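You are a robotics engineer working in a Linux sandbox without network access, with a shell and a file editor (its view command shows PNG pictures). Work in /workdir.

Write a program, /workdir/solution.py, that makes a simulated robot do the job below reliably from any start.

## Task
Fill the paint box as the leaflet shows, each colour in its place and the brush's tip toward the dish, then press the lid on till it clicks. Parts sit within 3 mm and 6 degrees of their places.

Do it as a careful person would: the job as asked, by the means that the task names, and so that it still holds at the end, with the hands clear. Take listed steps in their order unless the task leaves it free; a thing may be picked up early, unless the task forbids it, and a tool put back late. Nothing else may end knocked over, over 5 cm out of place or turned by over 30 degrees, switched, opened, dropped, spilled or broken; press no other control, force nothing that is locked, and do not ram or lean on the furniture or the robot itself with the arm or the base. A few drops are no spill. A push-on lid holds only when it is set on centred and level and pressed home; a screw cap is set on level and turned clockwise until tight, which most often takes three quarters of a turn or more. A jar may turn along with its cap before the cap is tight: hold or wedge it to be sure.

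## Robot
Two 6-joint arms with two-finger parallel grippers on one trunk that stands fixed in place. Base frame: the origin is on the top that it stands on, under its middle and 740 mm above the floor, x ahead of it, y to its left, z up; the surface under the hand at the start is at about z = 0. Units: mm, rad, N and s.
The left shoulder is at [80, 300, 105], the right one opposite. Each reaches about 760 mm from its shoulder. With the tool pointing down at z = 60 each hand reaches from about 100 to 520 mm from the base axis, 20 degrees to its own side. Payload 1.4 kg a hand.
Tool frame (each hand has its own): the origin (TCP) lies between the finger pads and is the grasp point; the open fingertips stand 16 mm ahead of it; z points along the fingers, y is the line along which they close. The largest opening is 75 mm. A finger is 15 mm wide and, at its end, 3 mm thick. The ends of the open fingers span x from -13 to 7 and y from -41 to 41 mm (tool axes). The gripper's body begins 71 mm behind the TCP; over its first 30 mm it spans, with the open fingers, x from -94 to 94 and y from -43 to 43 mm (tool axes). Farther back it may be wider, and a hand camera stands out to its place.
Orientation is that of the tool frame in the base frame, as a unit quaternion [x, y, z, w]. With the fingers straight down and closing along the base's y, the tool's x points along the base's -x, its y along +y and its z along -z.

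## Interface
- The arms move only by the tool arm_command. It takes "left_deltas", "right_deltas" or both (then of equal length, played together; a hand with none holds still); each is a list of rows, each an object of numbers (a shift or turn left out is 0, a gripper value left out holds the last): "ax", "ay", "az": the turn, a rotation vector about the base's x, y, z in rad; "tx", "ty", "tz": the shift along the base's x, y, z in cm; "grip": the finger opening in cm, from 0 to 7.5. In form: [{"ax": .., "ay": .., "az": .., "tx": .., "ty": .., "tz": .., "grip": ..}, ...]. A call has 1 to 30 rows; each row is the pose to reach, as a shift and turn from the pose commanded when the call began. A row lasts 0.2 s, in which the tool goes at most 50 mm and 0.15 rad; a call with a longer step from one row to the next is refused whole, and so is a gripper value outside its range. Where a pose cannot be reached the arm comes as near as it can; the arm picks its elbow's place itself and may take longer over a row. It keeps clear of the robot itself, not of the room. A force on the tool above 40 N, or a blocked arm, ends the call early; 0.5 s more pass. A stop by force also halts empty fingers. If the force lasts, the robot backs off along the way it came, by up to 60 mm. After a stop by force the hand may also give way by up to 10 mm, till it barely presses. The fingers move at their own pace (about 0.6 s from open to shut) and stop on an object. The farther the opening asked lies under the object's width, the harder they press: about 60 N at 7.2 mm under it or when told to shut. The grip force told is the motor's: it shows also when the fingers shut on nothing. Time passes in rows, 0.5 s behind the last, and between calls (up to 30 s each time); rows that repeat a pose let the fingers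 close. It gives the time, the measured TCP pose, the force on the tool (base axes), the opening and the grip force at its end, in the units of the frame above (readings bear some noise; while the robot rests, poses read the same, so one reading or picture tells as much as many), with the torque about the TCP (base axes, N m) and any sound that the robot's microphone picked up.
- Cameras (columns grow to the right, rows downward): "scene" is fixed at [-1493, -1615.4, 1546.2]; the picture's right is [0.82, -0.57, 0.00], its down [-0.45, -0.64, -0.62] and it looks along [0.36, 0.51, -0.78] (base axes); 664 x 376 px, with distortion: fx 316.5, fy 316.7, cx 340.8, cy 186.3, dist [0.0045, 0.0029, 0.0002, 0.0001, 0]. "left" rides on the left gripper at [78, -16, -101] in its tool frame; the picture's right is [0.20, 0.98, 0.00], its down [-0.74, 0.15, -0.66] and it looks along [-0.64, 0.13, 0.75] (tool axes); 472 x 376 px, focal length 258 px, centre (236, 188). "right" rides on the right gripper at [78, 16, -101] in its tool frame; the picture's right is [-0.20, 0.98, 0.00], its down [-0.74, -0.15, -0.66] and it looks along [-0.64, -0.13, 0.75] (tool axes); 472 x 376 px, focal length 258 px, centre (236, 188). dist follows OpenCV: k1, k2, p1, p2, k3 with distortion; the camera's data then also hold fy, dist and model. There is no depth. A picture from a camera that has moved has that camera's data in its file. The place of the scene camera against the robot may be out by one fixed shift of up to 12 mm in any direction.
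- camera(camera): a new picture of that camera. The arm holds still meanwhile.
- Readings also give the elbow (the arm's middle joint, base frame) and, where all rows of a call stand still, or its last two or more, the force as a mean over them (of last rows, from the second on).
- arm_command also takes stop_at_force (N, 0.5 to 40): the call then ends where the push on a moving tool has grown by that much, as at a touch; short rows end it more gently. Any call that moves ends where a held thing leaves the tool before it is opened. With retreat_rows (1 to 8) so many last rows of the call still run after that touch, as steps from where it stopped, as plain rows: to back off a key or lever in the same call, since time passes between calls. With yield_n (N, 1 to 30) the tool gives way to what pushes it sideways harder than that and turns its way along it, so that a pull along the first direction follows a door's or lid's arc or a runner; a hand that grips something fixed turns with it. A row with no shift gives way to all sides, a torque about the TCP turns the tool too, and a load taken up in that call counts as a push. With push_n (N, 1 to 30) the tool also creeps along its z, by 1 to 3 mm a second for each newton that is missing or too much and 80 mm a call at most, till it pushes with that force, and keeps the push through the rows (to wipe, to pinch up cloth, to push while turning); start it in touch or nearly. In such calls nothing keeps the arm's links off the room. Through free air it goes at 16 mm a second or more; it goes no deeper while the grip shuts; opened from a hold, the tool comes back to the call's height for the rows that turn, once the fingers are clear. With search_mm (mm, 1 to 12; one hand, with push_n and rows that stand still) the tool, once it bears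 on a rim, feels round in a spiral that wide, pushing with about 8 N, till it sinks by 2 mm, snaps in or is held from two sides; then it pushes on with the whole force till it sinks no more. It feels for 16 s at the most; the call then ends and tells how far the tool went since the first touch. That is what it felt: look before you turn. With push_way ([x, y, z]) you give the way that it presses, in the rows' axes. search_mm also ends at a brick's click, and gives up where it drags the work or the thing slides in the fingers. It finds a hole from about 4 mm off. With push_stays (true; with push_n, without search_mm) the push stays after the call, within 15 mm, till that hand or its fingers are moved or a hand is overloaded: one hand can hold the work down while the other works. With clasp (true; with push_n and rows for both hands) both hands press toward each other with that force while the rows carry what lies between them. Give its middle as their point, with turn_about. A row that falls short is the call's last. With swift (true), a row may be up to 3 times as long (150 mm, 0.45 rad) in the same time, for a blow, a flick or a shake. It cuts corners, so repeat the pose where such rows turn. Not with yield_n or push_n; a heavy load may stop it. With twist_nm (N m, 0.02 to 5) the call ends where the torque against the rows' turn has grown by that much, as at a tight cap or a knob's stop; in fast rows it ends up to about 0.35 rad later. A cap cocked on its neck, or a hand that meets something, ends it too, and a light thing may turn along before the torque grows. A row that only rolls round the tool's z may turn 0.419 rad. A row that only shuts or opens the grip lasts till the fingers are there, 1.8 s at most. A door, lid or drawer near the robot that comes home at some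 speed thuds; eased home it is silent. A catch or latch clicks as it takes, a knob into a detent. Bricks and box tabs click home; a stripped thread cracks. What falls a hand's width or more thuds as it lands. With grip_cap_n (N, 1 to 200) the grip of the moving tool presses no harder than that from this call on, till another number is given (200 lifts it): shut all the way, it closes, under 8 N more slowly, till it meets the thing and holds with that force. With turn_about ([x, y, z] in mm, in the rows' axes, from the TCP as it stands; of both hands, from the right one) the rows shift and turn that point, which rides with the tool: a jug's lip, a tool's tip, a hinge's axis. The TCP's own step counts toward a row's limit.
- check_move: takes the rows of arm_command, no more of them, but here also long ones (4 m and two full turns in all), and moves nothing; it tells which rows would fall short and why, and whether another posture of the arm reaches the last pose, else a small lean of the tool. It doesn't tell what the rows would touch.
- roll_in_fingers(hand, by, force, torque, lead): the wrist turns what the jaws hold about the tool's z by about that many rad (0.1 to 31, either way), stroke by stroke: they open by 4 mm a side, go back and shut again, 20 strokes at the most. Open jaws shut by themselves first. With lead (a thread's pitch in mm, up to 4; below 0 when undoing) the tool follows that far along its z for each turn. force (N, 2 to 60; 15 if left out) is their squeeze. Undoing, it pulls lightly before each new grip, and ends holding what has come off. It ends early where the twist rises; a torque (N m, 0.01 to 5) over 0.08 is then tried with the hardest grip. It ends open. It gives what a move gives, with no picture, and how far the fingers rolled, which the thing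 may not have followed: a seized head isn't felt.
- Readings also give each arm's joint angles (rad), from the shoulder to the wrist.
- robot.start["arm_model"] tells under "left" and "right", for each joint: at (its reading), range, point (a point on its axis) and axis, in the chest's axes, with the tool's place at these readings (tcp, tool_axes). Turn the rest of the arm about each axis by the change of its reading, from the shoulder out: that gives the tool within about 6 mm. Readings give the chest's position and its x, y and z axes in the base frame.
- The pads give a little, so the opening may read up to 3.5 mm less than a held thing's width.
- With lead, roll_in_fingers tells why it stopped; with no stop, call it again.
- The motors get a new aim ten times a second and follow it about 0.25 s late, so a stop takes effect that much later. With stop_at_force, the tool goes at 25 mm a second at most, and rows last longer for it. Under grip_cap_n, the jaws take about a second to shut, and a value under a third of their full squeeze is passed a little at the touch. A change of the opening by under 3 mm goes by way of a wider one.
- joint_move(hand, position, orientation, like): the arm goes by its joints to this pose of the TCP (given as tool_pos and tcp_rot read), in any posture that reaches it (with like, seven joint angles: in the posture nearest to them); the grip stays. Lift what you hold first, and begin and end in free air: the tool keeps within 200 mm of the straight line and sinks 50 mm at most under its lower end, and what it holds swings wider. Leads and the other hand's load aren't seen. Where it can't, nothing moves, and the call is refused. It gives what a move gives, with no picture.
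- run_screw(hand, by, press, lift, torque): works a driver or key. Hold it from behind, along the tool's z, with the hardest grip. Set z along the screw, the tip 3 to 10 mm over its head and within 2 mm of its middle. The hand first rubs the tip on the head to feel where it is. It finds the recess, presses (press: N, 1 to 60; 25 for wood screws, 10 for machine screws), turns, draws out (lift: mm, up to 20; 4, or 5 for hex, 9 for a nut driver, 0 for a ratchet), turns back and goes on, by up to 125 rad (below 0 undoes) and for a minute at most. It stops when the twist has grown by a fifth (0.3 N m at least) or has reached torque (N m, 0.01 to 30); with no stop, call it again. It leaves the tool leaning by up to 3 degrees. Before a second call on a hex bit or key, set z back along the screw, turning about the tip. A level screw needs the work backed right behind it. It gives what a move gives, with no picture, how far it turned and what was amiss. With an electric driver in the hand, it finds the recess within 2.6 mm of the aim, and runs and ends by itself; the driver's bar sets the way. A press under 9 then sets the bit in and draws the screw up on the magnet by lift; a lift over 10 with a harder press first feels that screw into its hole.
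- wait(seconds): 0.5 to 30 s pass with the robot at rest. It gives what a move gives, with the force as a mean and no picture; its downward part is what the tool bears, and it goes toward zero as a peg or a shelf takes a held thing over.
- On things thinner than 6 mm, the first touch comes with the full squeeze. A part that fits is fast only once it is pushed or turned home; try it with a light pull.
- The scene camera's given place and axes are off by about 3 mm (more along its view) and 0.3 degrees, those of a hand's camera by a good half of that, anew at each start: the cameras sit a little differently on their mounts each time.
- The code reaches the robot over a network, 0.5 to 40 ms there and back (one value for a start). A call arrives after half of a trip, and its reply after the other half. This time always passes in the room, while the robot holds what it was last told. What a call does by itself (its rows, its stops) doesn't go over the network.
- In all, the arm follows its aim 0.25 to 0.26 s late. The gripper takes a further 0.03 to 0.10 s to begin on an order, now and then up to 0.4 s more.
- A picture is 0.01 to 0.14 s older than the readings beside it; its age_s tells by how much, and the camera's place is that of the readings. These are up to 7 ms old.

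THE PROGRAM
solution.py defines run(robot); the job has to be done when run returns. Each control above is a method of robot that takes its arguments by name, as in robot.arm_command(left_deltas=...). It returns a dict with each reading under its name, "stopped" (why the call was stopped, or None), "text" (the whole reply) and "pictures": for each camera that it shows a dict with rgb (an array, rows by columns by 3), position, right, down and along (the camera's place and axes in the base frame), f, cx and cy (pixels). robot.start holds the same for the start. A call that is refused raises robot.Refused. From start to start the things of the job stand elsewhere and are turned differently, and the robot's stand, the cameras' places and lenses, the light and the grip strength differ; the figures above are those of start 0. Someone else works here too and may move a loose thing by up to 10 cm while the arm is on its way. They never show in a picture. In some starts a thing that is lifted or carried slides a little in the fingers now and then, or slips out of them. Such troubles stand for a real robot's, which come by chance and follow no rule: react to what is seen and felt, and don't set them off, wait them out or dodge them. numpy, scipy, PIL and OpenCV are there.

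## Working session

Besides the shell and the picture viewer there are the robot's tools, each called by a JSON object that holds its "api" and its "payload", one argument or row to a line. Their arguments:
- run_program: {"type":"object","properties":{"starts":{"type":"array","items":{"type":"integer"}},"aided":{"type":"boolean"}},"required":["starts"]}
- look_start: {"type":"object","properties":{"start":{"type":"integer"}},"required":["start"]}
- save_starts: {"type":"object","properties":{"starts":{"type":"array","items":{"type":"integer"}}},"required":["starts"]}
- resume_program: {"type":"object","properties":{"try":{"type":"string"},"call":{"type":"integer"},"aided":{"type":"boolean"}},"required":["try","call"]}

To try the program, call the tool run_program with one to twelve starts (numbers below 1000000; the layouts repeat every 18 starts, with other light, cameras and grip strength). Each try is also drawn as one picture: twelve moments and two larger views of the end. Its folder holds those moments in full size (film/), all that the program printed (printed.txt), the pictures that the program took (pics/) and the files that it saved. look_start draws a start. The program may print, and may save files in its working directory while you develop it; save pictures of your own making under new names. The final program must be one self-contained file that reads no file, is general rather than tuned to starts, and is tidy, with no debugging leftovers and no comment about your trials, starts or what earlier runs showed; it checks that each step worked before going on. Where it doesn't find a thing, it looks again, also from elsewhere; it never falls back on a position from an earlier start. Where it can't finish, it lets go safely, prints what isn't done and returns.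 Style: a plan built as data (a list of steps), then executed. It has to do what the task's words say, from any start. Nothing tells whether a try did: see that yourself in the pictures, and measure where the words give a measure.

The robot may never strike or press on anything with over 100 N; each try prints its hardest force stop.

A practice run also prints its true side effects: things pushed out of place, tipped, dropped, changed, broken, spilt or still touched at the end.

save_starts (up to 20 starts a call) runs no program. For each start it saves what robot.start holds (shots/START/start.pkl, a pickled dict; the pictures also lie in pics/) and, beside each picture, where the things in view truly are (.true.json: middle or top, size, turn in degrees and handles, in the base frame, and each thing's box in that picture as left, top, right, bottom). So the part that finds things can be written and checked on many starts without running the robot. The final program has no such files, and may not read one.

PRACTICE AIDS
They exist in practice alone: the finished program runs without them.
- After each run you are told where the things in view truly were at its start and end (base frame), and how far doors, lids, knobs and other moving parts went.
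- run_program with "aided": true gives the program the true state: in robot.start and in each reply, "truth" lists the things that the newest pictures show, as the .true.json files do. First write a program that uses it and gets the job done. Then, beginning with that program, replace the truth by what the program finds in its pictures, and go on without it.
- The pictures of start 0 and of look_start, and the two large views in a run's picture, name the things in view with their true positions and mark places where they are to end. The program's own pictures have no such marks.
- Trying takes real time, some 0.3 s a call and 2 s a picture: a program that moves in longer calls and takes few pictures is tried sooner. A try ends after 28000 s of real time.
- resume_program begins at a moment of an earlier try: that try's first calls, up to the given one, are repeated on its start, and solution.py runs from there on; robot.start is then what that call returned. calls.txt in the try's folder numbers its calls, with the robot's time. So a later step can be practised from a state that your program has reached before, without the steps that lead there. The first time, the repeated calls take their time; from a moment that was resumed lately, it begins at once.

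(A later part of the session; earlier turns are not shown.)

```bash
cd /workdir && cat src/e_world.py
```

```text
# ---------------------------------------------------------------- finding and following the things

SLIDE = 2, 0.2, 1.5, 0.005, 0.08, 0.005  # how a thing may shift and turn between the fingers


class Thing(Frame):
    def __init__(self, belief, name, kind):
        super().__init__(belief, None, np.eye(4), np.ones(6))
        self.name, self.kind, self.known = name, kind, False

    @property
    def shaded(self):
        """Whether it lies in the shade of the fingers that hold it."""
        return bool(self.kind.held and self.parent and not isinstance(self.parent, Thing))

    @property
    def outline(self):
        return self.kind.held if self.shaded else self.kind.outline

    def play(self, by):
        """Shifts and turns that move its edges by about that much."""
        length, width, _ = self.kind.size
        return by * np.array([1, 1, 1, (self.kind is not BRUSH) / width, 1.5 / length, 1.5 / length])

    def within(self, other):
        return self is other or isinstance(self.parent, Thing) and self.parent.within(other)

    def hides(self, eye, points):
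        """Which points lie in the thing or behind it, as seen from the eye."""
        x, y, z = self.kind.size
        if self.kind is LEAFLET:
            own, low, high = inverse(self.pose() @ SHEET), (-215, -5, -30), (215, 305, 0)
        else:
            own, low, high = inverse(self.pose()), (-x / 2, -y / 2, 0), (x / 2, y / 2, z)
        eye, points = carry(own, eye), carry(own, points)
        a, b = ((np.add(side, margin) - points) / (eye - points + 1e-9) for side, margin in ((low, -0.7), (high, 0.7)))
        return np.maximum(np.minimum(a, b).max(-1), 0) < np.minimum(np.maximum(a, b).min(-1), 1)

    def distance(self, points):
        """How far the points lie outside the thing, as seen from above; below 0 inside it."""
        return off_block(carry(inverse(self.pose()), points)[..., :2], np.divide(self.kind.size[:2], 2))


class World:
    """All things of the job, and how pictures correct what is believed of them."""

    def __init__(self, belief):
        kinds = {"leaflet": LEAFLET, "lid": LID, "box": BOX, "rail": RAIL, "one tray": TRAY, "other tray": TRAY,
                 "brush": BRUSH, **dict.fromkeys(PAINTS, PAN), "dish": DISH, "rest": REST}
        self.belief = belief
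        self.things = {name: Thing(belief, name, kind) for name, kind in kinds.items()}

    def others(self, *but):
        return [thing for thing in self.things.values() if thing.known and thing not in but]

    def beneath(self, thing):
        """What the fingers may come close to when they take the thing."""
        kinds = (BOX, RAIL) if thing.pose()[2, 3] > 5 else ()
        return [other for other in self.others() if other.kind in kinds or (thing.kind, other.kind) == (BRUSH, REST)]

    def under(self, thing, place):
        """What the thing would lie on at that place."""
        return [other for other in self.others() if other.kind in (TRAY, LID, BOX, RAIL) and other.distance(place) < 0
                and not other.within(thing) and other.pose()[2, 3] < 15 and thing.kind not in (TRAY, LEAFLET)]

    def floor(self, thing, place):
        return max((4.0 if other.kind is TRAY else other.pose()[2, 3] + other.kind.size[2]
                    for other in self.under(thing, place)), default=0.0)

    def lay(self, thing, x, y, yaw, askew):
        """Takes the thing to lie loose at about that place. The brush may lie on its rest."""
        z, rest = self.floor(thing, (x, y, 0)), self.things["rest"]
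        doubt = thing.play(4)[2:5] if askew or z > 4 else [0.15, 0.002, 0.002]
        if thing.kind is BRUSH and not (rest.known and rest.distance((x, y, 0)) > 0):
            z, doubt[0] = max(z, 8.8), 1.5
        thing.assume(None, flat(x, y, z, yaw), (3, 3, *doubt, min(0.02 + 3 / thing.kind.size[0], 0.1)))

    def visible(self, view, thing, T):
        """Which points of the thing's outline would show with it at T in the camera's frame."""
        outline, eye = thing.outline, inverse(T)[:3, 3]
        seen, camera = carry(T @ outline.facing(eye), outline.points), view.hand.camera.pose()
        visible = (unit(eye - outline.points) * outline.shows).sum(1) > (0.25 if thing.shaded else 0.05)
        visible |= ~outline.shows.any(1)
        visible &= view.shows(view.pixels(seen), not thing.shaded) & (seen[:, 2] > 20) & (norm(seen) < 520)
        for other in self.others(thing) if visible.any() else []:
            visible[visible] = ~other.hides(camera[:3, 3], carry(camera, seen[visible]))
        return visible

    def match(self, view, thing):
        """The fit of the thing near where it is believed to be, or None if too little of it can show."""
        expected, rows = thing.seen_from(view.hand.camera)
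        outline, visible = thing.outline, self.visible(view, thing, expected)
        if visible.sum() < 24:
            return None
        doubt = 4 * rows @ self.belief.P @ rows.T + np.diag([0.3, 0.3, 0.3, 0.003, 0.003, 0.003]) ** 2
        points, _, ways = view.trace(outline, expected, visible)
        slopes = view.slopes(points, expected, ways)
        reach = 1.5 * np.sqrt(np.percentile((slopes @ doubt * slopes).sum(1), 90))
        starts = view.alignments(outline, expected, visible, int(min(reach + 1, 24)), min(doubt[5, 5] ** 0.5, 0.12))
        fits = []
        for T in itertools.chain([expected], starts if reach > 2 else []):
            shown = self.visible(view, thing, T)
            if shown.sum() >= max(24, 0.6 * visible.sum()):
                fits.append(view.fit(outline, T, shown, expected, doubt, (3, 2, 1.5, 1.5)))
                if fits[-1].share > 0.92:
                    break
        return max(fits, key=lambda fit: fit.share)

    @staticmethod
    def evidence(view, frame, fit, blur):
        """A fit as rows and misses for the filter."""
        T, rows = frame.seen_from(view.hand.camera)
        sight = unit(inverse(T)[:3, 3])
        floor = block_diag(blur[0] ** 2 * np.eye(3) + blur[1] ** 2 * np.outer(sight, sight),
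                           np.diag([3 * blur[2], 3 * blur[2], blur[2] / 2]) ** 2)
        covariance = np.linalg.inv(fit.information + 1e-6 * np.eye(6))
        whiten = np.linalg.inv(np.linalg.cholesky((covariance + covariance.T) / 2 + floor))
        return whiten @ rows, whiten @ (offset(T, fit.T) + covariance @ fit.pull)

    def paint_of(self, view, T):
        """The paint of a pan at T in the camera's frame."""
        pixels = view.pixels(carry(T, patch(4, 5, PAN.size[2], 3)))
        return list(PAINTS)[nearest(np.median(view.sample(view.tint, pixels[None])[0], 0), PAINTS)]

    @staticmethod
    def bristles(view, T):
        """How plainly a bright ferrule and a dark tip show on a brush at T in the camera's frame."""
        spots = grid((41, 45, 49, 61, 63, 65), (0, -6.5, 6.5), [4.5]).reshape(6, 3, 3)
        pixels = view.pixels(carry(T @ BRUSH.outline.facing(inverse(T)[:3, 3]), spots))
        ferrule, tip = np.log(abs(view.sample(view.channels["white"], pixels)) + 15).reshape(2, 3, 3).mean(1)
        slender = max(ferrule[0] - ferrule[1:].max(), tip[1:].min() - tip[0])
        return min(ferrule[0] - tip[0], slender) * view.shows(pixels).all()

    def credit(self, view, thing, fit):
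        """How plainly the fit shows the thing where it was expected: 1 at best, 0 if it is not to be believed."""
        surprise = self.belief.surprise(*self.evidence(view, thing, fit, thing.kind.blur))
        wrong_paint = thing.kind is PAN and not thing.shaded and self.paint_of(view, fit.T) != thing.name
        return 0.0 if fit.share < 0.6 or wrong_paint else (2 * fit.share - 1) * max(1 - surprise / 60, 0)

    def follow(self, view, thing):
        """Corrects the belief by the thing's outline. Gives the fit's credit, or None if the thing is out of view."""
        fit = thing.kind.outline and self.match(view, thing)
        credit = fit and self.credit(view, thing, fit)
        if credit:
            self.belief.absorb(lambda: self.evidence(view, thing, fit, thing.kind.blur))
        return credit

    def track(self, view, thing):
        """Follows a thing with all that is in it, and gives those of them that are seen.

        Pans go first, as their colours make them hard to mistake. If one of the things fits poorly, all may have
        been pushed. Some of them are then tried as the first to be found anew.
        """
        def attempt(first):
            order = sorted(family, key=lambda other: (other is not first, other.kind is not PAN))
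            credits = {other: self.follow(view, other) for other in order}
            return {other: credit for other, credit in credits.items() if credit is not None}

        family, before = [other for other in self.others() if other.within(thing)], self.belief.state()
        credits, state = attempt(None), self.belief.state()
        to_beat = sum(credits.values()) + 0.3 + 0.02 * len(credits)
        for first in dict.fromkeys([*sorted(credits, key=credits.get, reverse=True)[:2], thing]):
            if min(credits.values(), default=1) > 0.4:
                break
            self.belief.restore(before)
            thing.loosen(SLIDE if thing.parent else (3, 3, 0, 0, 0, 0.02 + 3 / thing.kind.size[0]))
            if sum((anew := attempt(first)).values()) > to_beat:
                credits, state, to_beat = anew, self.belief.state(), sum(anew.values())
        self.belief.restore(state)
        return [other for other in credits if credits[other]]

    def take_in(self, view):
        """Corrects the belief by a picture, and gives the things that it shows about where they were believed."""
        outermost = [thing for thing in self.others() if not isinstance(thing.parent, Thing)]
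        return [seen for thing in outermost for seen in self.track(view, thing)]

    def sight_fingers(self, view):
        """Corrects the camera's place on the hand by the outline of the fingers."""
        hand, outline = view.hand, fingers(view.gap)
        expected = inverse(hand.camera.T)
        doubt = np.diag([3, 3, 3, 0.003, 0.003, 0.003]) ** 2
        fit = view.fit(outline, expected, slice(None), expected, doubt, (12, 8, 5, 3, 2, 1.5))
        if fit.share > 0.6:
            self.belief.absorb(lambda: self.evidence(view, hand.tool, fit, (0.2, 0.5, 0.01)))

    def calibrate(self, views):
        """A first estimate of the arms' errors: a pan seen in several pictures lies at one place."""
        sightings = {paint: [] for paint in PAINTS if paint != "grey"}
        for view in views:
            view.hand.place(*view.joints)
            for paint, seen in sightings.items():
                seen += [(view, pixel, view.ground(pixel, PAN.size[2])) for pixel in view.blobs(paint)]
        agreed = []
        for paint, seen in sightings.items():
            group = max(([b for b in seen if norm(b[2] - a[2]) < 50] for a in seen), key=len, default=[])
            if len(group) > 1:
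                self.things[paint].assume(None, flat(*group[0][2][:2]), (100, 100, 1.5, 0, 0, 0))
                agreed += [(self.things[paint], view, pixel) for view, pixel, _ in group]
        widths = iter((60, 30, 15, 8, 5, 4, 4))

        def measure():
            width, all_rows, all_misses = next(widths), [], []
            for pan, view, pixel in agreed:
                view.hand.linkage.place(*view.joints)
                T, rows = pan.seen_from(view.hand.camera)
                top = np.array([Z * PAN.size[2]] * 2)
                miss = pixel - view.pixels(carry(T, top[0]))
                weight = 0.4 / (1 + (norm(miss) / width) ** 2)
                all_rows.append(weight * view.slopes(top, T, np.eye(2)) @ rows)
                all_misses.append(weight * miss)
            return np.vstack(all_rows), np.concatenate(all_misses)

        if agreed:
            self.belief.absorb(measure, rounds=7)
            self.belief.P *= 2

    def pan_places(self, pan, views, askew):
        """Places (x, y, yaw) at which a patch of the pan's paint has a pan's outline."""
        tilt = 0.3 if askew else 0.01
        places, doubt = [], np.diag([3, 3, 3, tilt, tilt, 0.3]) ** 2
        for view in views:
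            view.hand.place(*view.joints)
            for pixel in view.blobs(pan.name):
                z = self.floor(pan, view.ground(pixel, PAN.size[2]))
                x, y, _ = view.ground(pixel, z + PAN.size[2])
                camera, fits = view.hand.camera.pose(), []
                for yaw in np.arange(6) * np.pi / 6:
                    T = inverse(camera) @ flat(x, y, z, yaw)
                    visible = self.visible(view, pan, T)
                    if visible.sum() >= 24:
                        fits.append(view.fit(PAN.outline, T, visible, T, doubt, (2.5, 2, 1.5)))
                best = max(fits, key=lambda fit: fit.share, default=None)
                if best and best.share > 0.7:
                    places.append((best.share, *(camera @ best.T)[:2, 3], yaw_of(camera @ best.T)))
        distinct = []
        for _, x, y, yaw in sorted(places, reverse=True):
            if all(np.hypot(x - a, y - b) > 8 or abs(wrap(yaw - turn, np.pi)) > 0.4 for a, b, turn in distinct):
                distinct.append((x, y, yaw))
        return distinct

    def mark_places(self, thing, views, cell=3.0):
        """Places (x, y, yaw) at which the pictures, laid flat, have the colours of the thing's marks."""
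        colour, having, lacking = thing.kind.marks
        points = np.r_[having, lacking]
        weights = np.r_[np.ones(len(having)) / len(having), -np.ones(len(lacking)) / len(lacking)]
        cells = np.dstack(np.meshgrid(*(np.arange(*ends, cell) for ends in AREA.T), 0, indexing="ij"))
        maps = {}
        for z in set(points[:, 2]):
            total, count = 0, 1e-3
            for view in views:
                view.hand.place(*view.joints)
                seen = carry(inverse(view.hand.camera.pose()), cells + Z * z)
                weight = view.overlooks(cells + Z * z) * (300 / np.maximum(norm(seen), 300)) ** 6
                total += weight * (2 * view.sample(view.colour_map(colour), view.pixels(seen)) - 1)
                count += weight
            maps[z] = (total / count).astype(np.float32)
        half = int(norm(points[:, :2]).max() / cell) + 1
        best, yaws, peaks = np.zeros(cells.shape[:2]), np.zeros(cells.shape[:2]), []
        for yaw in np.arange(0, thing.kind.period, 2 / half):
            at, merits = (carry(flat(0, 0, 0, yaw), points)[:, :2] / cell).round().astype(int) + half, 0
            for z in maps:
                stencil = np.zeros((2 * half + 1,) * 2, np.float32)
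                np.add.at(stencil, tuple(at.T), weights * (points[:, 2] == z))
                merits += cv2.filter2D(maps[z], -1, stencil, borderType=cv2.BORDER_CONSTANT)
            best, yaws = np.maximum(best, merits), np.where(merits > best, yaw, yaws)
        for other in self.others(thing):
            best *= other.kind not in (thing.kind, LEAFLET) or other.distance(cells) > 0
        while best.max() > 0.35 and len(peaks) < 16:
            i, j = np.unravel_index(best.argmax(), best.shape)
            x, y, yaw = *cells[i, j, :2], yaws[i, j]
            peaks.append((best[i, j] * (0.7 if self.under(thing, cells[i, j]) else 1), x, y, yaw))
            if thing.kind in (BOX, BRUSH):  # their colours hardly tell one end from the other
                reversed_middle = carry(flat(x, y, 0, yaw), 2 * HANDLE * (thing.kind is BRUSH))
                peaks.append((peaks[-1][0], *reversed_middle[:2], yaw + np.pi))
            best[off_block(carry(inverse(flat(x, y, 0, yaw)), cells), np.divide(thing.kind.size, 2)) < 8] = 0
        return [place for _, *place in sorted(peaks, reverse=True)[:8 if thing.kind is DISH else 4]]

    def merit(self, thing, place, views, askew):
        """How well these pictures bear out that the thing lies at that place, with all that is in it."""
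        self.lay(thing, *place, askew)
        family = [other for other in self.things.values() if other.within(thing)]
        beyond_ends = carry(thing.pose(), np.outer((1, -1), X) * 0.6 * thing.kind.size[0])
        fits, plain, pinned = [], False, False
        for view in views:
            view.hand.place(*view.joints)
            seen = {other: fit for other in family
                    if (fit := self.match(view, other)) and self.credit(view, other, fit)}
            fits += seen.values()
            plain |= sum(fit.extent for fit in seen.values() if fit.share > 0.72) > 0.5
            if thing.kind is BRUSH:
                pinned |= bool(seen) and self.bristles(view, seen[thing].T) > 0.45
            elif any(other.kind is PAN for other in family):
                pinned |= any(other.kind in (PAN, LID) for other in seen)
            else:
                pinned |= bool(seen) and view.overlooks(beyond_ends).any()
        on_something = thing.T[2, 3] > 7.5
        return plain * pinned * sum((fit.share - 0.6) * fit.extent for fit in fits) / (4 if on_something else 1)

    def discover(self, thing, views, askew=False):
        """Searches these pictures all over for the thing. If it is not in them, the belief stays."""
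        before = self.belief.state()
        places = self.pan_places(thing, views, askew) if thing.kind is PAN else self.mark_places(thing, views)
        merits = [self.merit(thing, place, views, askew) if thing.kind.outline else 1 for place in places]
        if max(merits, default=0) <= 0:
            self.belief.restore(before)
            return False
        self.lay(thing, *places[np.argmax(merits)], askew)
        thing.known = True
        for view in views:
            view.hand.place(*view.joints)
            for other in self.others():
                if other.within(thing):
                    self.follow(view, other)
        rest = self.things["rest"]
        if thing.kind is BRUSH and not rest.known:
            rest.T, rest.known = flat(*carry(thing.T, HANDLE)[:2], 0, yaw_of(thing.T)), True
        return True

    def rediscover(self, thing, view):
        thing.known = False
        return any(self.discover(thing, [view], askew) for askew in (False, True))
```

```bash
cd /workdir && cat src/g_planner.py
```

```text
# ---------------------------------------------------------------- choosing grasps and ways

HOVER = 45.0  # how high over a grasp the hand arrives
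DETOUR = 3.0  # the cost of setting a thing down to take it anew
POST, MAST = 62.0, 32.0  # the radii of the trunk's foot and of what stands on it
GUARD = 37, 102, 71  # the half sides of the block round an arm's stand that hands and loads must keep out of

# Where the fingertips go on each kind (along it, and how high), and how far they open to let go.
HOLDS = {RAIL: (0, 4.4, 10), PAN: (0, 5.9, 10), DISH: (0, 5.9, 7), BRUSH: (-14, 0.5, 4.5), LID: (0, 7.0, 16),
         BOX: (0, 2.0, 14)}
SMALL = PAN, DISH
LEANS = (0, 7, -7, 15, -15, 25, -25, 35, -35, 45)  # degrees about the line along which the fingers close
# Degrees by which that line may be rolled out of the level, and twisted against the thing's sides.
ASKEW = list(filter(any, itertools.product((0, 12, -12), (0, 12, -12, 20, -20))))
# Shifts of a grasp away from the camera's side, with their costs. The rail is best held with its near end in view.
SHIFTS = {**dict.fromkeys(SMALL, {0: 0, 5: 1.6, -5: 1.6, 9: 3, -9: 3}), BRUSH: {0: 0},
          **dict.fromkeys((LID, BOX), {0: 0, 35: 2.5, -35: 2.5}), RAIL: {-47: 0, 0: 3, 35: 4}}


@dataclass(eq=False)
class Grasp:
    T: np.ndarray  # the tool in the thing's frame
    width: float  # between the shut fingers
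    span: float  # between the open fingers
    cost: float
    exact: bool  # good enough to set the thing into its place


@dataclass
class Carriage:
    arm: Arm
    grasp: Grasp
    opening: float
    stops: list  # the poses of the thing at which it is taken and left
    cost: float


def raised(T, height):
    return pose(Z * height) @ T


@cache
def grasps(kind):
    """Grasps from above. A small thing in a tight spot can also be taken askew."""
    middle, height, _ = HOLDS[kind]
    small, shifts, found = kind in SMALL, SHIFTS[kind], []
    manners = [(shift, lean, 0, 0) for shift in shifts for lean in LEANS]
    manners += [(0, lean, roll, twist) for lean in LEANS[3:] for roll, twist in ASKEW if small]
    for (shift, lean, roll, twist), quarter in itertools.product(manners, range(0, 4, 1 if small else 2)):
        length, width = kind.size[quarter % 2], kind.size[1 - quarter % 2]
        cost = shifts[shift] + abs(lean) / 10 + (roll / 12) ** 2 + (twist / 12) ** 2
        exact = abs(lean) <= (25 if kind is LID else 15) and not (small and shift or kind is PAN and quarter % 2)
        lean, roll, twist = np.radians((lean, roll, twist))
        z = height + 3 * abs(lean) + width / 5 * abs(roll)
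        T = flat(middle, 0, z, quarter * np.pi / 2 + twist) @ pose(X * shift, rot(X * roll) @ rot(-Y * lean) @ DOWN)
        found.append(Grasp(T @ inverse(TIP), width, width + 0.8 * length * abs(twist) + 6 * abs(roll), cost, exact))
    return found


@cache
def hand_points(sign, gap):
    """Points on the fingers, and on the rest of the left (1) or right (-1) hand, in the tool frame."""
    levels = ((14.5, -7, 3), (9, -11, 3.8), (3, -15, 4.6), (-5, -20, 5.8), (-15, -27, 7))  # z, back edge, thickness
    finger = np.vstack([grid(np.linspace(back, 7, 8), (0, thick), [z]) for z, back, thick in levels]) + Y * gap / 2
    slides = grid((-60, -25, 4), (-gap / 2 - 23, 0, gap / 2 + 23), (-50, -75))
    camera = grid((58, 93), (-32, -19, -6), (-100, -121)) * (1, sign, 1)
    return np.r_[finger, finger * (1, -1, 1)], np.r_[slides, grid((-94, -45), (-45, 0, 45), (-71, -130, -200)), camera]


class Planner:
    def __init__(self, world, arms):
        self.world, self.arms = world, arms
        self.failures = deque(maxlen=5)  # the carriages, if any, of the latest setbacks in the present step

    def wariness(self, arm, grasp):
        """The cost of the failures with this grasp, or with the fingers on the same sides."""
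        return sum((past.arm is arm and past.grasp is grasp) + (past.grasp.width == grasp.width) / 2
                   for past in self.failures if past)

    def room(self, points, *ignored):
        """The least distance of these points from the things and from the trunk's foot."""
        gaps = [np.maximum(norm(points[:, :2]) - POST, points[:, 2] - 40)]
        for thing in self.world.others(*ignored):
            if thing.kind is LEAFLET:
                x, y, z = carry(inverse(thing.pose() @ SHEET), points).T
                gaps.append(np.max([abs(x) - 210, y - 305, z], 0) - 5)
            else:
                beside = abs(thing.distance(points) + 2) - 2 if thing.kind is TRAY else thing.distance(points)
                gaps.append(np.maximum(beside, points[:, 2] - thing.pose()[2, 3] - thing.kind.size[2]))
        return np.min(gaps)

    def clearance(self, arm, T, gap, *ignored):
        """How much room the hand has among the things with the tool at T. Its body is to keep 12 mm more."""
        fingertips, body = (carry(T, points) for points in hand_points(arm.sign, round(gap)))
        return min(self.room(fingertips, *ignored), self.room(body, *ignored) - 12, body[:, 2].min() - 12)

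    def elbow_room(self, arm, q, gap):
        """How much room the hand has from the robot, both truly and as the robot's own guard reckons it."""
        points = np.vstack(hand_points(arm.sign, round(gap)))
        reckoned, true = carry(arm.chain.links(q)[0], points), carry(arm.tool_at(q), points)
        return min(self.off_stands(reckoned), self.off_robot(arm, q, np.r_[reckoned, true]))

    def off_stands(self, points):
        return min(off_block(points - arm.chain.points[0] * (1, 1, 0), GUARD).min() for arm in self.arms)

    def off_robot(self, arm, q, points):
        """The least distance of these points from the trunk and the arms, with this arm in that posture."""
        return min(norm(points[:, :2]).min() - MAST,
                   *(other.distance(q if other is arm else PARK, points) for other in self.arms))

    def load_room(self, arm, q):
        """How much room the hand's load has from the robot."""
        if not arm.load:
            return np.inf
        x, y, z = arm.load.kind.size
        points = carry(arm.tool_at(q) @ arm.load.T, np.r_[ring(x / 2, y / 2, 0, 10), ring(x / 2, y / 2, z, 20)])
        return min(self.off_stands(points) - 5, self.off_robot(arm, q, points) - 20)

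    def strain(self, arm, T, gap):
        """How near the arm is to its limits at T and on the way down to it."""
        low = arm.joints_for(T, margin=0.1)
        high = None if low is None else arm.joints_for(raised(T, 12), low, 0.04)
        room = -np.inf if high is None else self.elbow_room(arm, high, gap)
        if room < -3:
            return np.inf
        spare = np.minimum(low - arm.chain.low, arm.chain.high - low).min()
        return 12 * max(0.25 - spare, 0) + 3 * max(0.8 - low[2], 0) + max(30 - room, 0) ** 2 / 70

    def hover(self, arm, T, height=HOVER):
        """The joints over the tool pose T, or None. Far out the hand has to lean for that, close in to back away."""
        tip = (T @ TIP)[:3, 3]
        out, far = unit((tip - arm.chain.points[0]) * (1, 1, 0)), norm(tip - arm.chain.points[0]) > 300
        for shift in np.linspace(0, max(height - 9, 0), 5):
            place = tip + Z * height + unit(out + X / 2) * shift
            tools = (pose(place, rot(np.cross(out, Z) * lean) @ T[:3, :3]) @ inverse(TIP)
                     for lean in np.arange(0, 0.8, 0.05))
            q = next((q for q in map(arm.joints_for, tools) if q is not None), None)
            if q is None or far or min(self.elbow_room(arm, q, 45) - 18, self.load_room(arm, q)) > 0:
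                break
        return q

    def opening(self, arm, thing, grasp):
        """The cost and width of the opening with which the fingers best pass between the thing and its neighbours."""
        def risk(room):
            return 6 * np.exp(-max(room, 0) / 1.3) + 2 * max(-room, 0)

        T, ignored = thing.pose() @ grasp.T, [thing, *self.world.beneath(thing)]
        spares = 5, 7, 9, 12, 16
        rooms = np.minimum.accumulate([self.clearance(arm, T, grasp.span + spare, *ignored) for spare in spares])
        return min((risk(spare / 2) + risk(room), grasp.span + spare) for spare, room in zip(spares, rooms))

    def pickups(self, thing, limit):
        """The ways to take hold of the thing."""
        for arm, grasp in itertools.product(self.arms, grasps(thing.kind)):
            strain = self.strain(arm, thing.pose() @ grasp.T, grasp.span + 14) if grasp.cost < limit else np.inf
            if strain < np.inf:
                risk, opening = self.opening(arm, thing, grasp)
                cost = grasp.cost + strain + risk + self.wariness(arm, grasp) * (1 + strain / 2)
                yield Carriage(arm, grasp, opening, [thing.pose()], cost)

    def onward(self, thing, carriages, targets):
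        """These carriages, each continued to each of the targets that it reaches."""
        flush = [other for other in self.world.others() if other.within(thing) or other.kind in (BOX, RAIL)]
        for carriage, target in itertools.product(carriages, targets):
            T, gap = target @ carriage.grasp.T, carriage.grasp.width + 6
            strain = self.strain(carriage.arm, T, gap)
            if strain < np.inf:
                cost = carriage.cost + 1.5 * strain + max(2 - self.clearance(carriage.arm, T, gap, *flush), 0)
                yield replace(carriage, stops=carriage.stops + [target], cost=cost)

    def cheapest(self, carriages, limit=30.0):
        """The cheapest of the carriages in which the arm keeps clear of the robot."""
        for carriage in sorted(carriages, key=lambda carriage: carriage.cost):
            arm, tools = carriage.arm, [stop @ carriage.grasp.T for stop in carriage.stops]
            if carriage.cost < limit and all(arm.can_work(self.hover(arm, T), arm.joints_for(T)) for T in tools):
                return carriage
        return None

    def endings(self, thing, targets):
        """The ways to set the thing onto one of the targets."""
        holds = [Carriage(arm, grasp, 0, [], grasp.cost + self.wariness(arm, grasp))
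                 for arm in self.arms for grasp in grasps(thing.kind) if grasp.exact]
        return list(self.onward(thing, holds, targets))

    def fetch(self, thing, targets):
        """A carriage to one of the targets, a mere pickup if the thing is better taken anew elsewhere, or None."""
        for limit in (1.55, 30.0):
            pickups = list(self.pickups(thing, limit))
            if first := self.cheapest(pickups, limit):
                break
        last = self.cheapest(self.endings(thing, targets))
        if not first or not last:
            return None
        level = tilt_of(thing.pose()) < 0.1 and (thing.kind not in SMALL or thing.pose()[2, 3] < 6.5)
        exact = [pickup for pickup in pickups if pickup.grasp.exact and level]
        return self.cheapest(self.onward(thing, exact, targets), first.cost + last.cost + DETOUR) or first

    def slide(self, box, home, thing, targets):
        """A carriage that leaves the box near its home and makes the targets in it much easier to reach, or None."""
        def effort(T):
            ending = self.cheapest(self.endings(thing, [T @ inverse(box.pose()) @ target for target in targets]))
            return ending.cost if ending else 30.0

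        def free(T):
            points = carry(T, ring(*np.divide(BOX.size[:2], 2), 0, 10))
            content = [other for other in self.world.others() if other.within(box)]
            return min(self.off_stands(points), self.room(points, *content)) > 4

        now = effort(box.pose())
        if now < 2 * DETOUR:
            return None
        places = [home @ flat(far * np.cos(way), far * np.sin(way), 0, yaw)
                  for far, way, yaw in grid((18, 34), np.arange(8) * np.pi / 4, (0, 0.15, -0.15))]
        efforts = sorted(((effort(T), T) for T in filter(free, places)), key=lambda pair: pair[0])
        better = [T for cost, T in efforts[:3] if cost < now - DETOUR]
        return self.cheapest(self.onward(box, list(self.pickups(box, 30.0)), better))

    def free_spots(self, thing, bases):
        """Poses on the bare table, the nearest to easy reach from these arm bases first."""
        spots = grid(np.arange(100, 480, 10), np.arange(-300, 560, 10), [0], np.arange(12) * np.pi / 6)
        x, y = np.array(thing.kind.size[:2]) / 2
        turned = np.array([carry(flat(0, 0, 0, yaw), patch(x, y, 0, 15)) for yaw in spots[:12, 3]])
        points = spots[:, None, :3] + np.tile(turned, (len(spots) // 12, 1, 1))
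        room = np.min([other.distance(points).min(1) for other in self.world.others(thing)], 0)
        room = np.minimum(room, norm(spots[:, :2]) - 130)
        cost = np.maximum(30 - room, 0) * 4 + np.where(room < 12, np.inf, 0)
        cost += np.max([abs(norm(spots[:, :2] - base[:2]) - 280) for base in bases], 0)
        cost += norm(spots[:, :2] - thing.pose()[:2, 3]) / 8
        for _ in range(5):
            if cost.min() < np.inf:
                here = norm(spots[:, :2] - spots[cost.argmin(), :2])
                yield [flat(*spot) for spot in spots[(here == 0) & (cost < np.inf)]]
                cost[here < 50] = np.inf

    def relay(self, thing, held, targets):
        """A pose on the bare table to leave the held thing at, from which it can be brought to one of the targets."""
        ends = sorted(self.endings(thing, targets), key=lambda end: end.cost)
        last = self.cheapest(ends) or held
        ends = [end for end in ends if end.arm is last.arm and end.cost >= last.cost][:4] or [held]
        found = []
        for spots in self.free_spots(thing, [held.arm.chain.points[0], last.arm.chain.points[0]]):
            for carriage in self.onward(thing, [held], spots):
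                spot = carriage.stops[0]
                carriage.cost += min(end.cost + self.strain(end.arm, spot @ end.grasp.T, end.grasp.width + 14)
                                     for end in ends)
                found.append(replace(carriage, cost=carriage.cost + len(found) / 100))
        best = self.cheapest(found)
        if not best:
            raise Setback(f"there is no free spot for the {thing.name}")
        return best.stops[0]

    def above(self, arm, T, yaws, height):
        """Postures with the fingertips that high over T and the hand turned by these yaws, the easiest first."""
        tools = [flat(*T[:3, 3], yaw_of(T) + yaw) @ pose(axes=DOWN) @ inverse(TIP) for yaw in yaws]
        postures = [q for q in (self.hover(arm, tool, height) for tool in tools) if q is not None]
        postures.sort(key=lambda q: abs(q[5]) - min(self.elbow_room(arm, q, arm.gap), 25) / 10)
        return filter(arm.can_work, postures)

    def room_at(self, arm, q):
        """How much room the hand and its load have in that posture, when passing over the table."""
        T = arm.tool_at(q)
        least = min(self.clearance(arm, T, arm.gap, arm.load), (T @ TIP)[2, 3] - 28,
                    self.elbow_room(arm, q, arm.gap) - 4)
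        if not arm.load:
            return least
        underside = carry(T @ arm.load.T, ring(*np.divide(arm.load.kind.size[:2], 2), 0, 25))
        return min(least, self.room(underside, arm.load), underside[:, 2].min() - 15, self.load_room(arm, q))

    def way(self, arm, goal):
        """Postures that lead to the goal, clear of the robot and with the most room for the hand and its load."""
        def backed_off(q):
            T = arm.tool_at(q)
            out = unit((T[:3, 3] - arm.chain.points[0]) * (1, 1, 0))
            behind = arm.joints_for(pose(80 * unit(out + 2 * X) + 15 * Z) @ T, q)
            return q if behind is None else behind

        def postures(way):
            return [q for a, b in zip([arm.q] + way, way)
                    for q in np.linspace(a, b, int(abs(b - a).max() / 0.12) + 3)[1:]]

        here, there = drawn_in(arm.q), drawn_in(goal)
        ahead = [np.r_[0, here[1:]], np.r_[0, there[1:]]]
        middles = [[], [(here + there) / 2], [here, there], [here, *ahead, there]]
        ways = [[*middle, goal] for middle in middles]
        ways += [[backed_off(arm.q), *middle, backed_off(goal), goal] for middle in middles]
        enough, merits = min(self.room_at(arm, arm.q) - 1, self.room_at(arm, goal) - 1, 10), []
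        for way in ways:
            room = min(self.room_at(arm, q) for q in postures(way))
            room -= 1000 * bool(arm.hindrance(arm.commands(way)[2:]))
            if room > enough:
                return way
            merits.append(room - len(merits) / 2)
        return ways[np.argmax(merits)]
```

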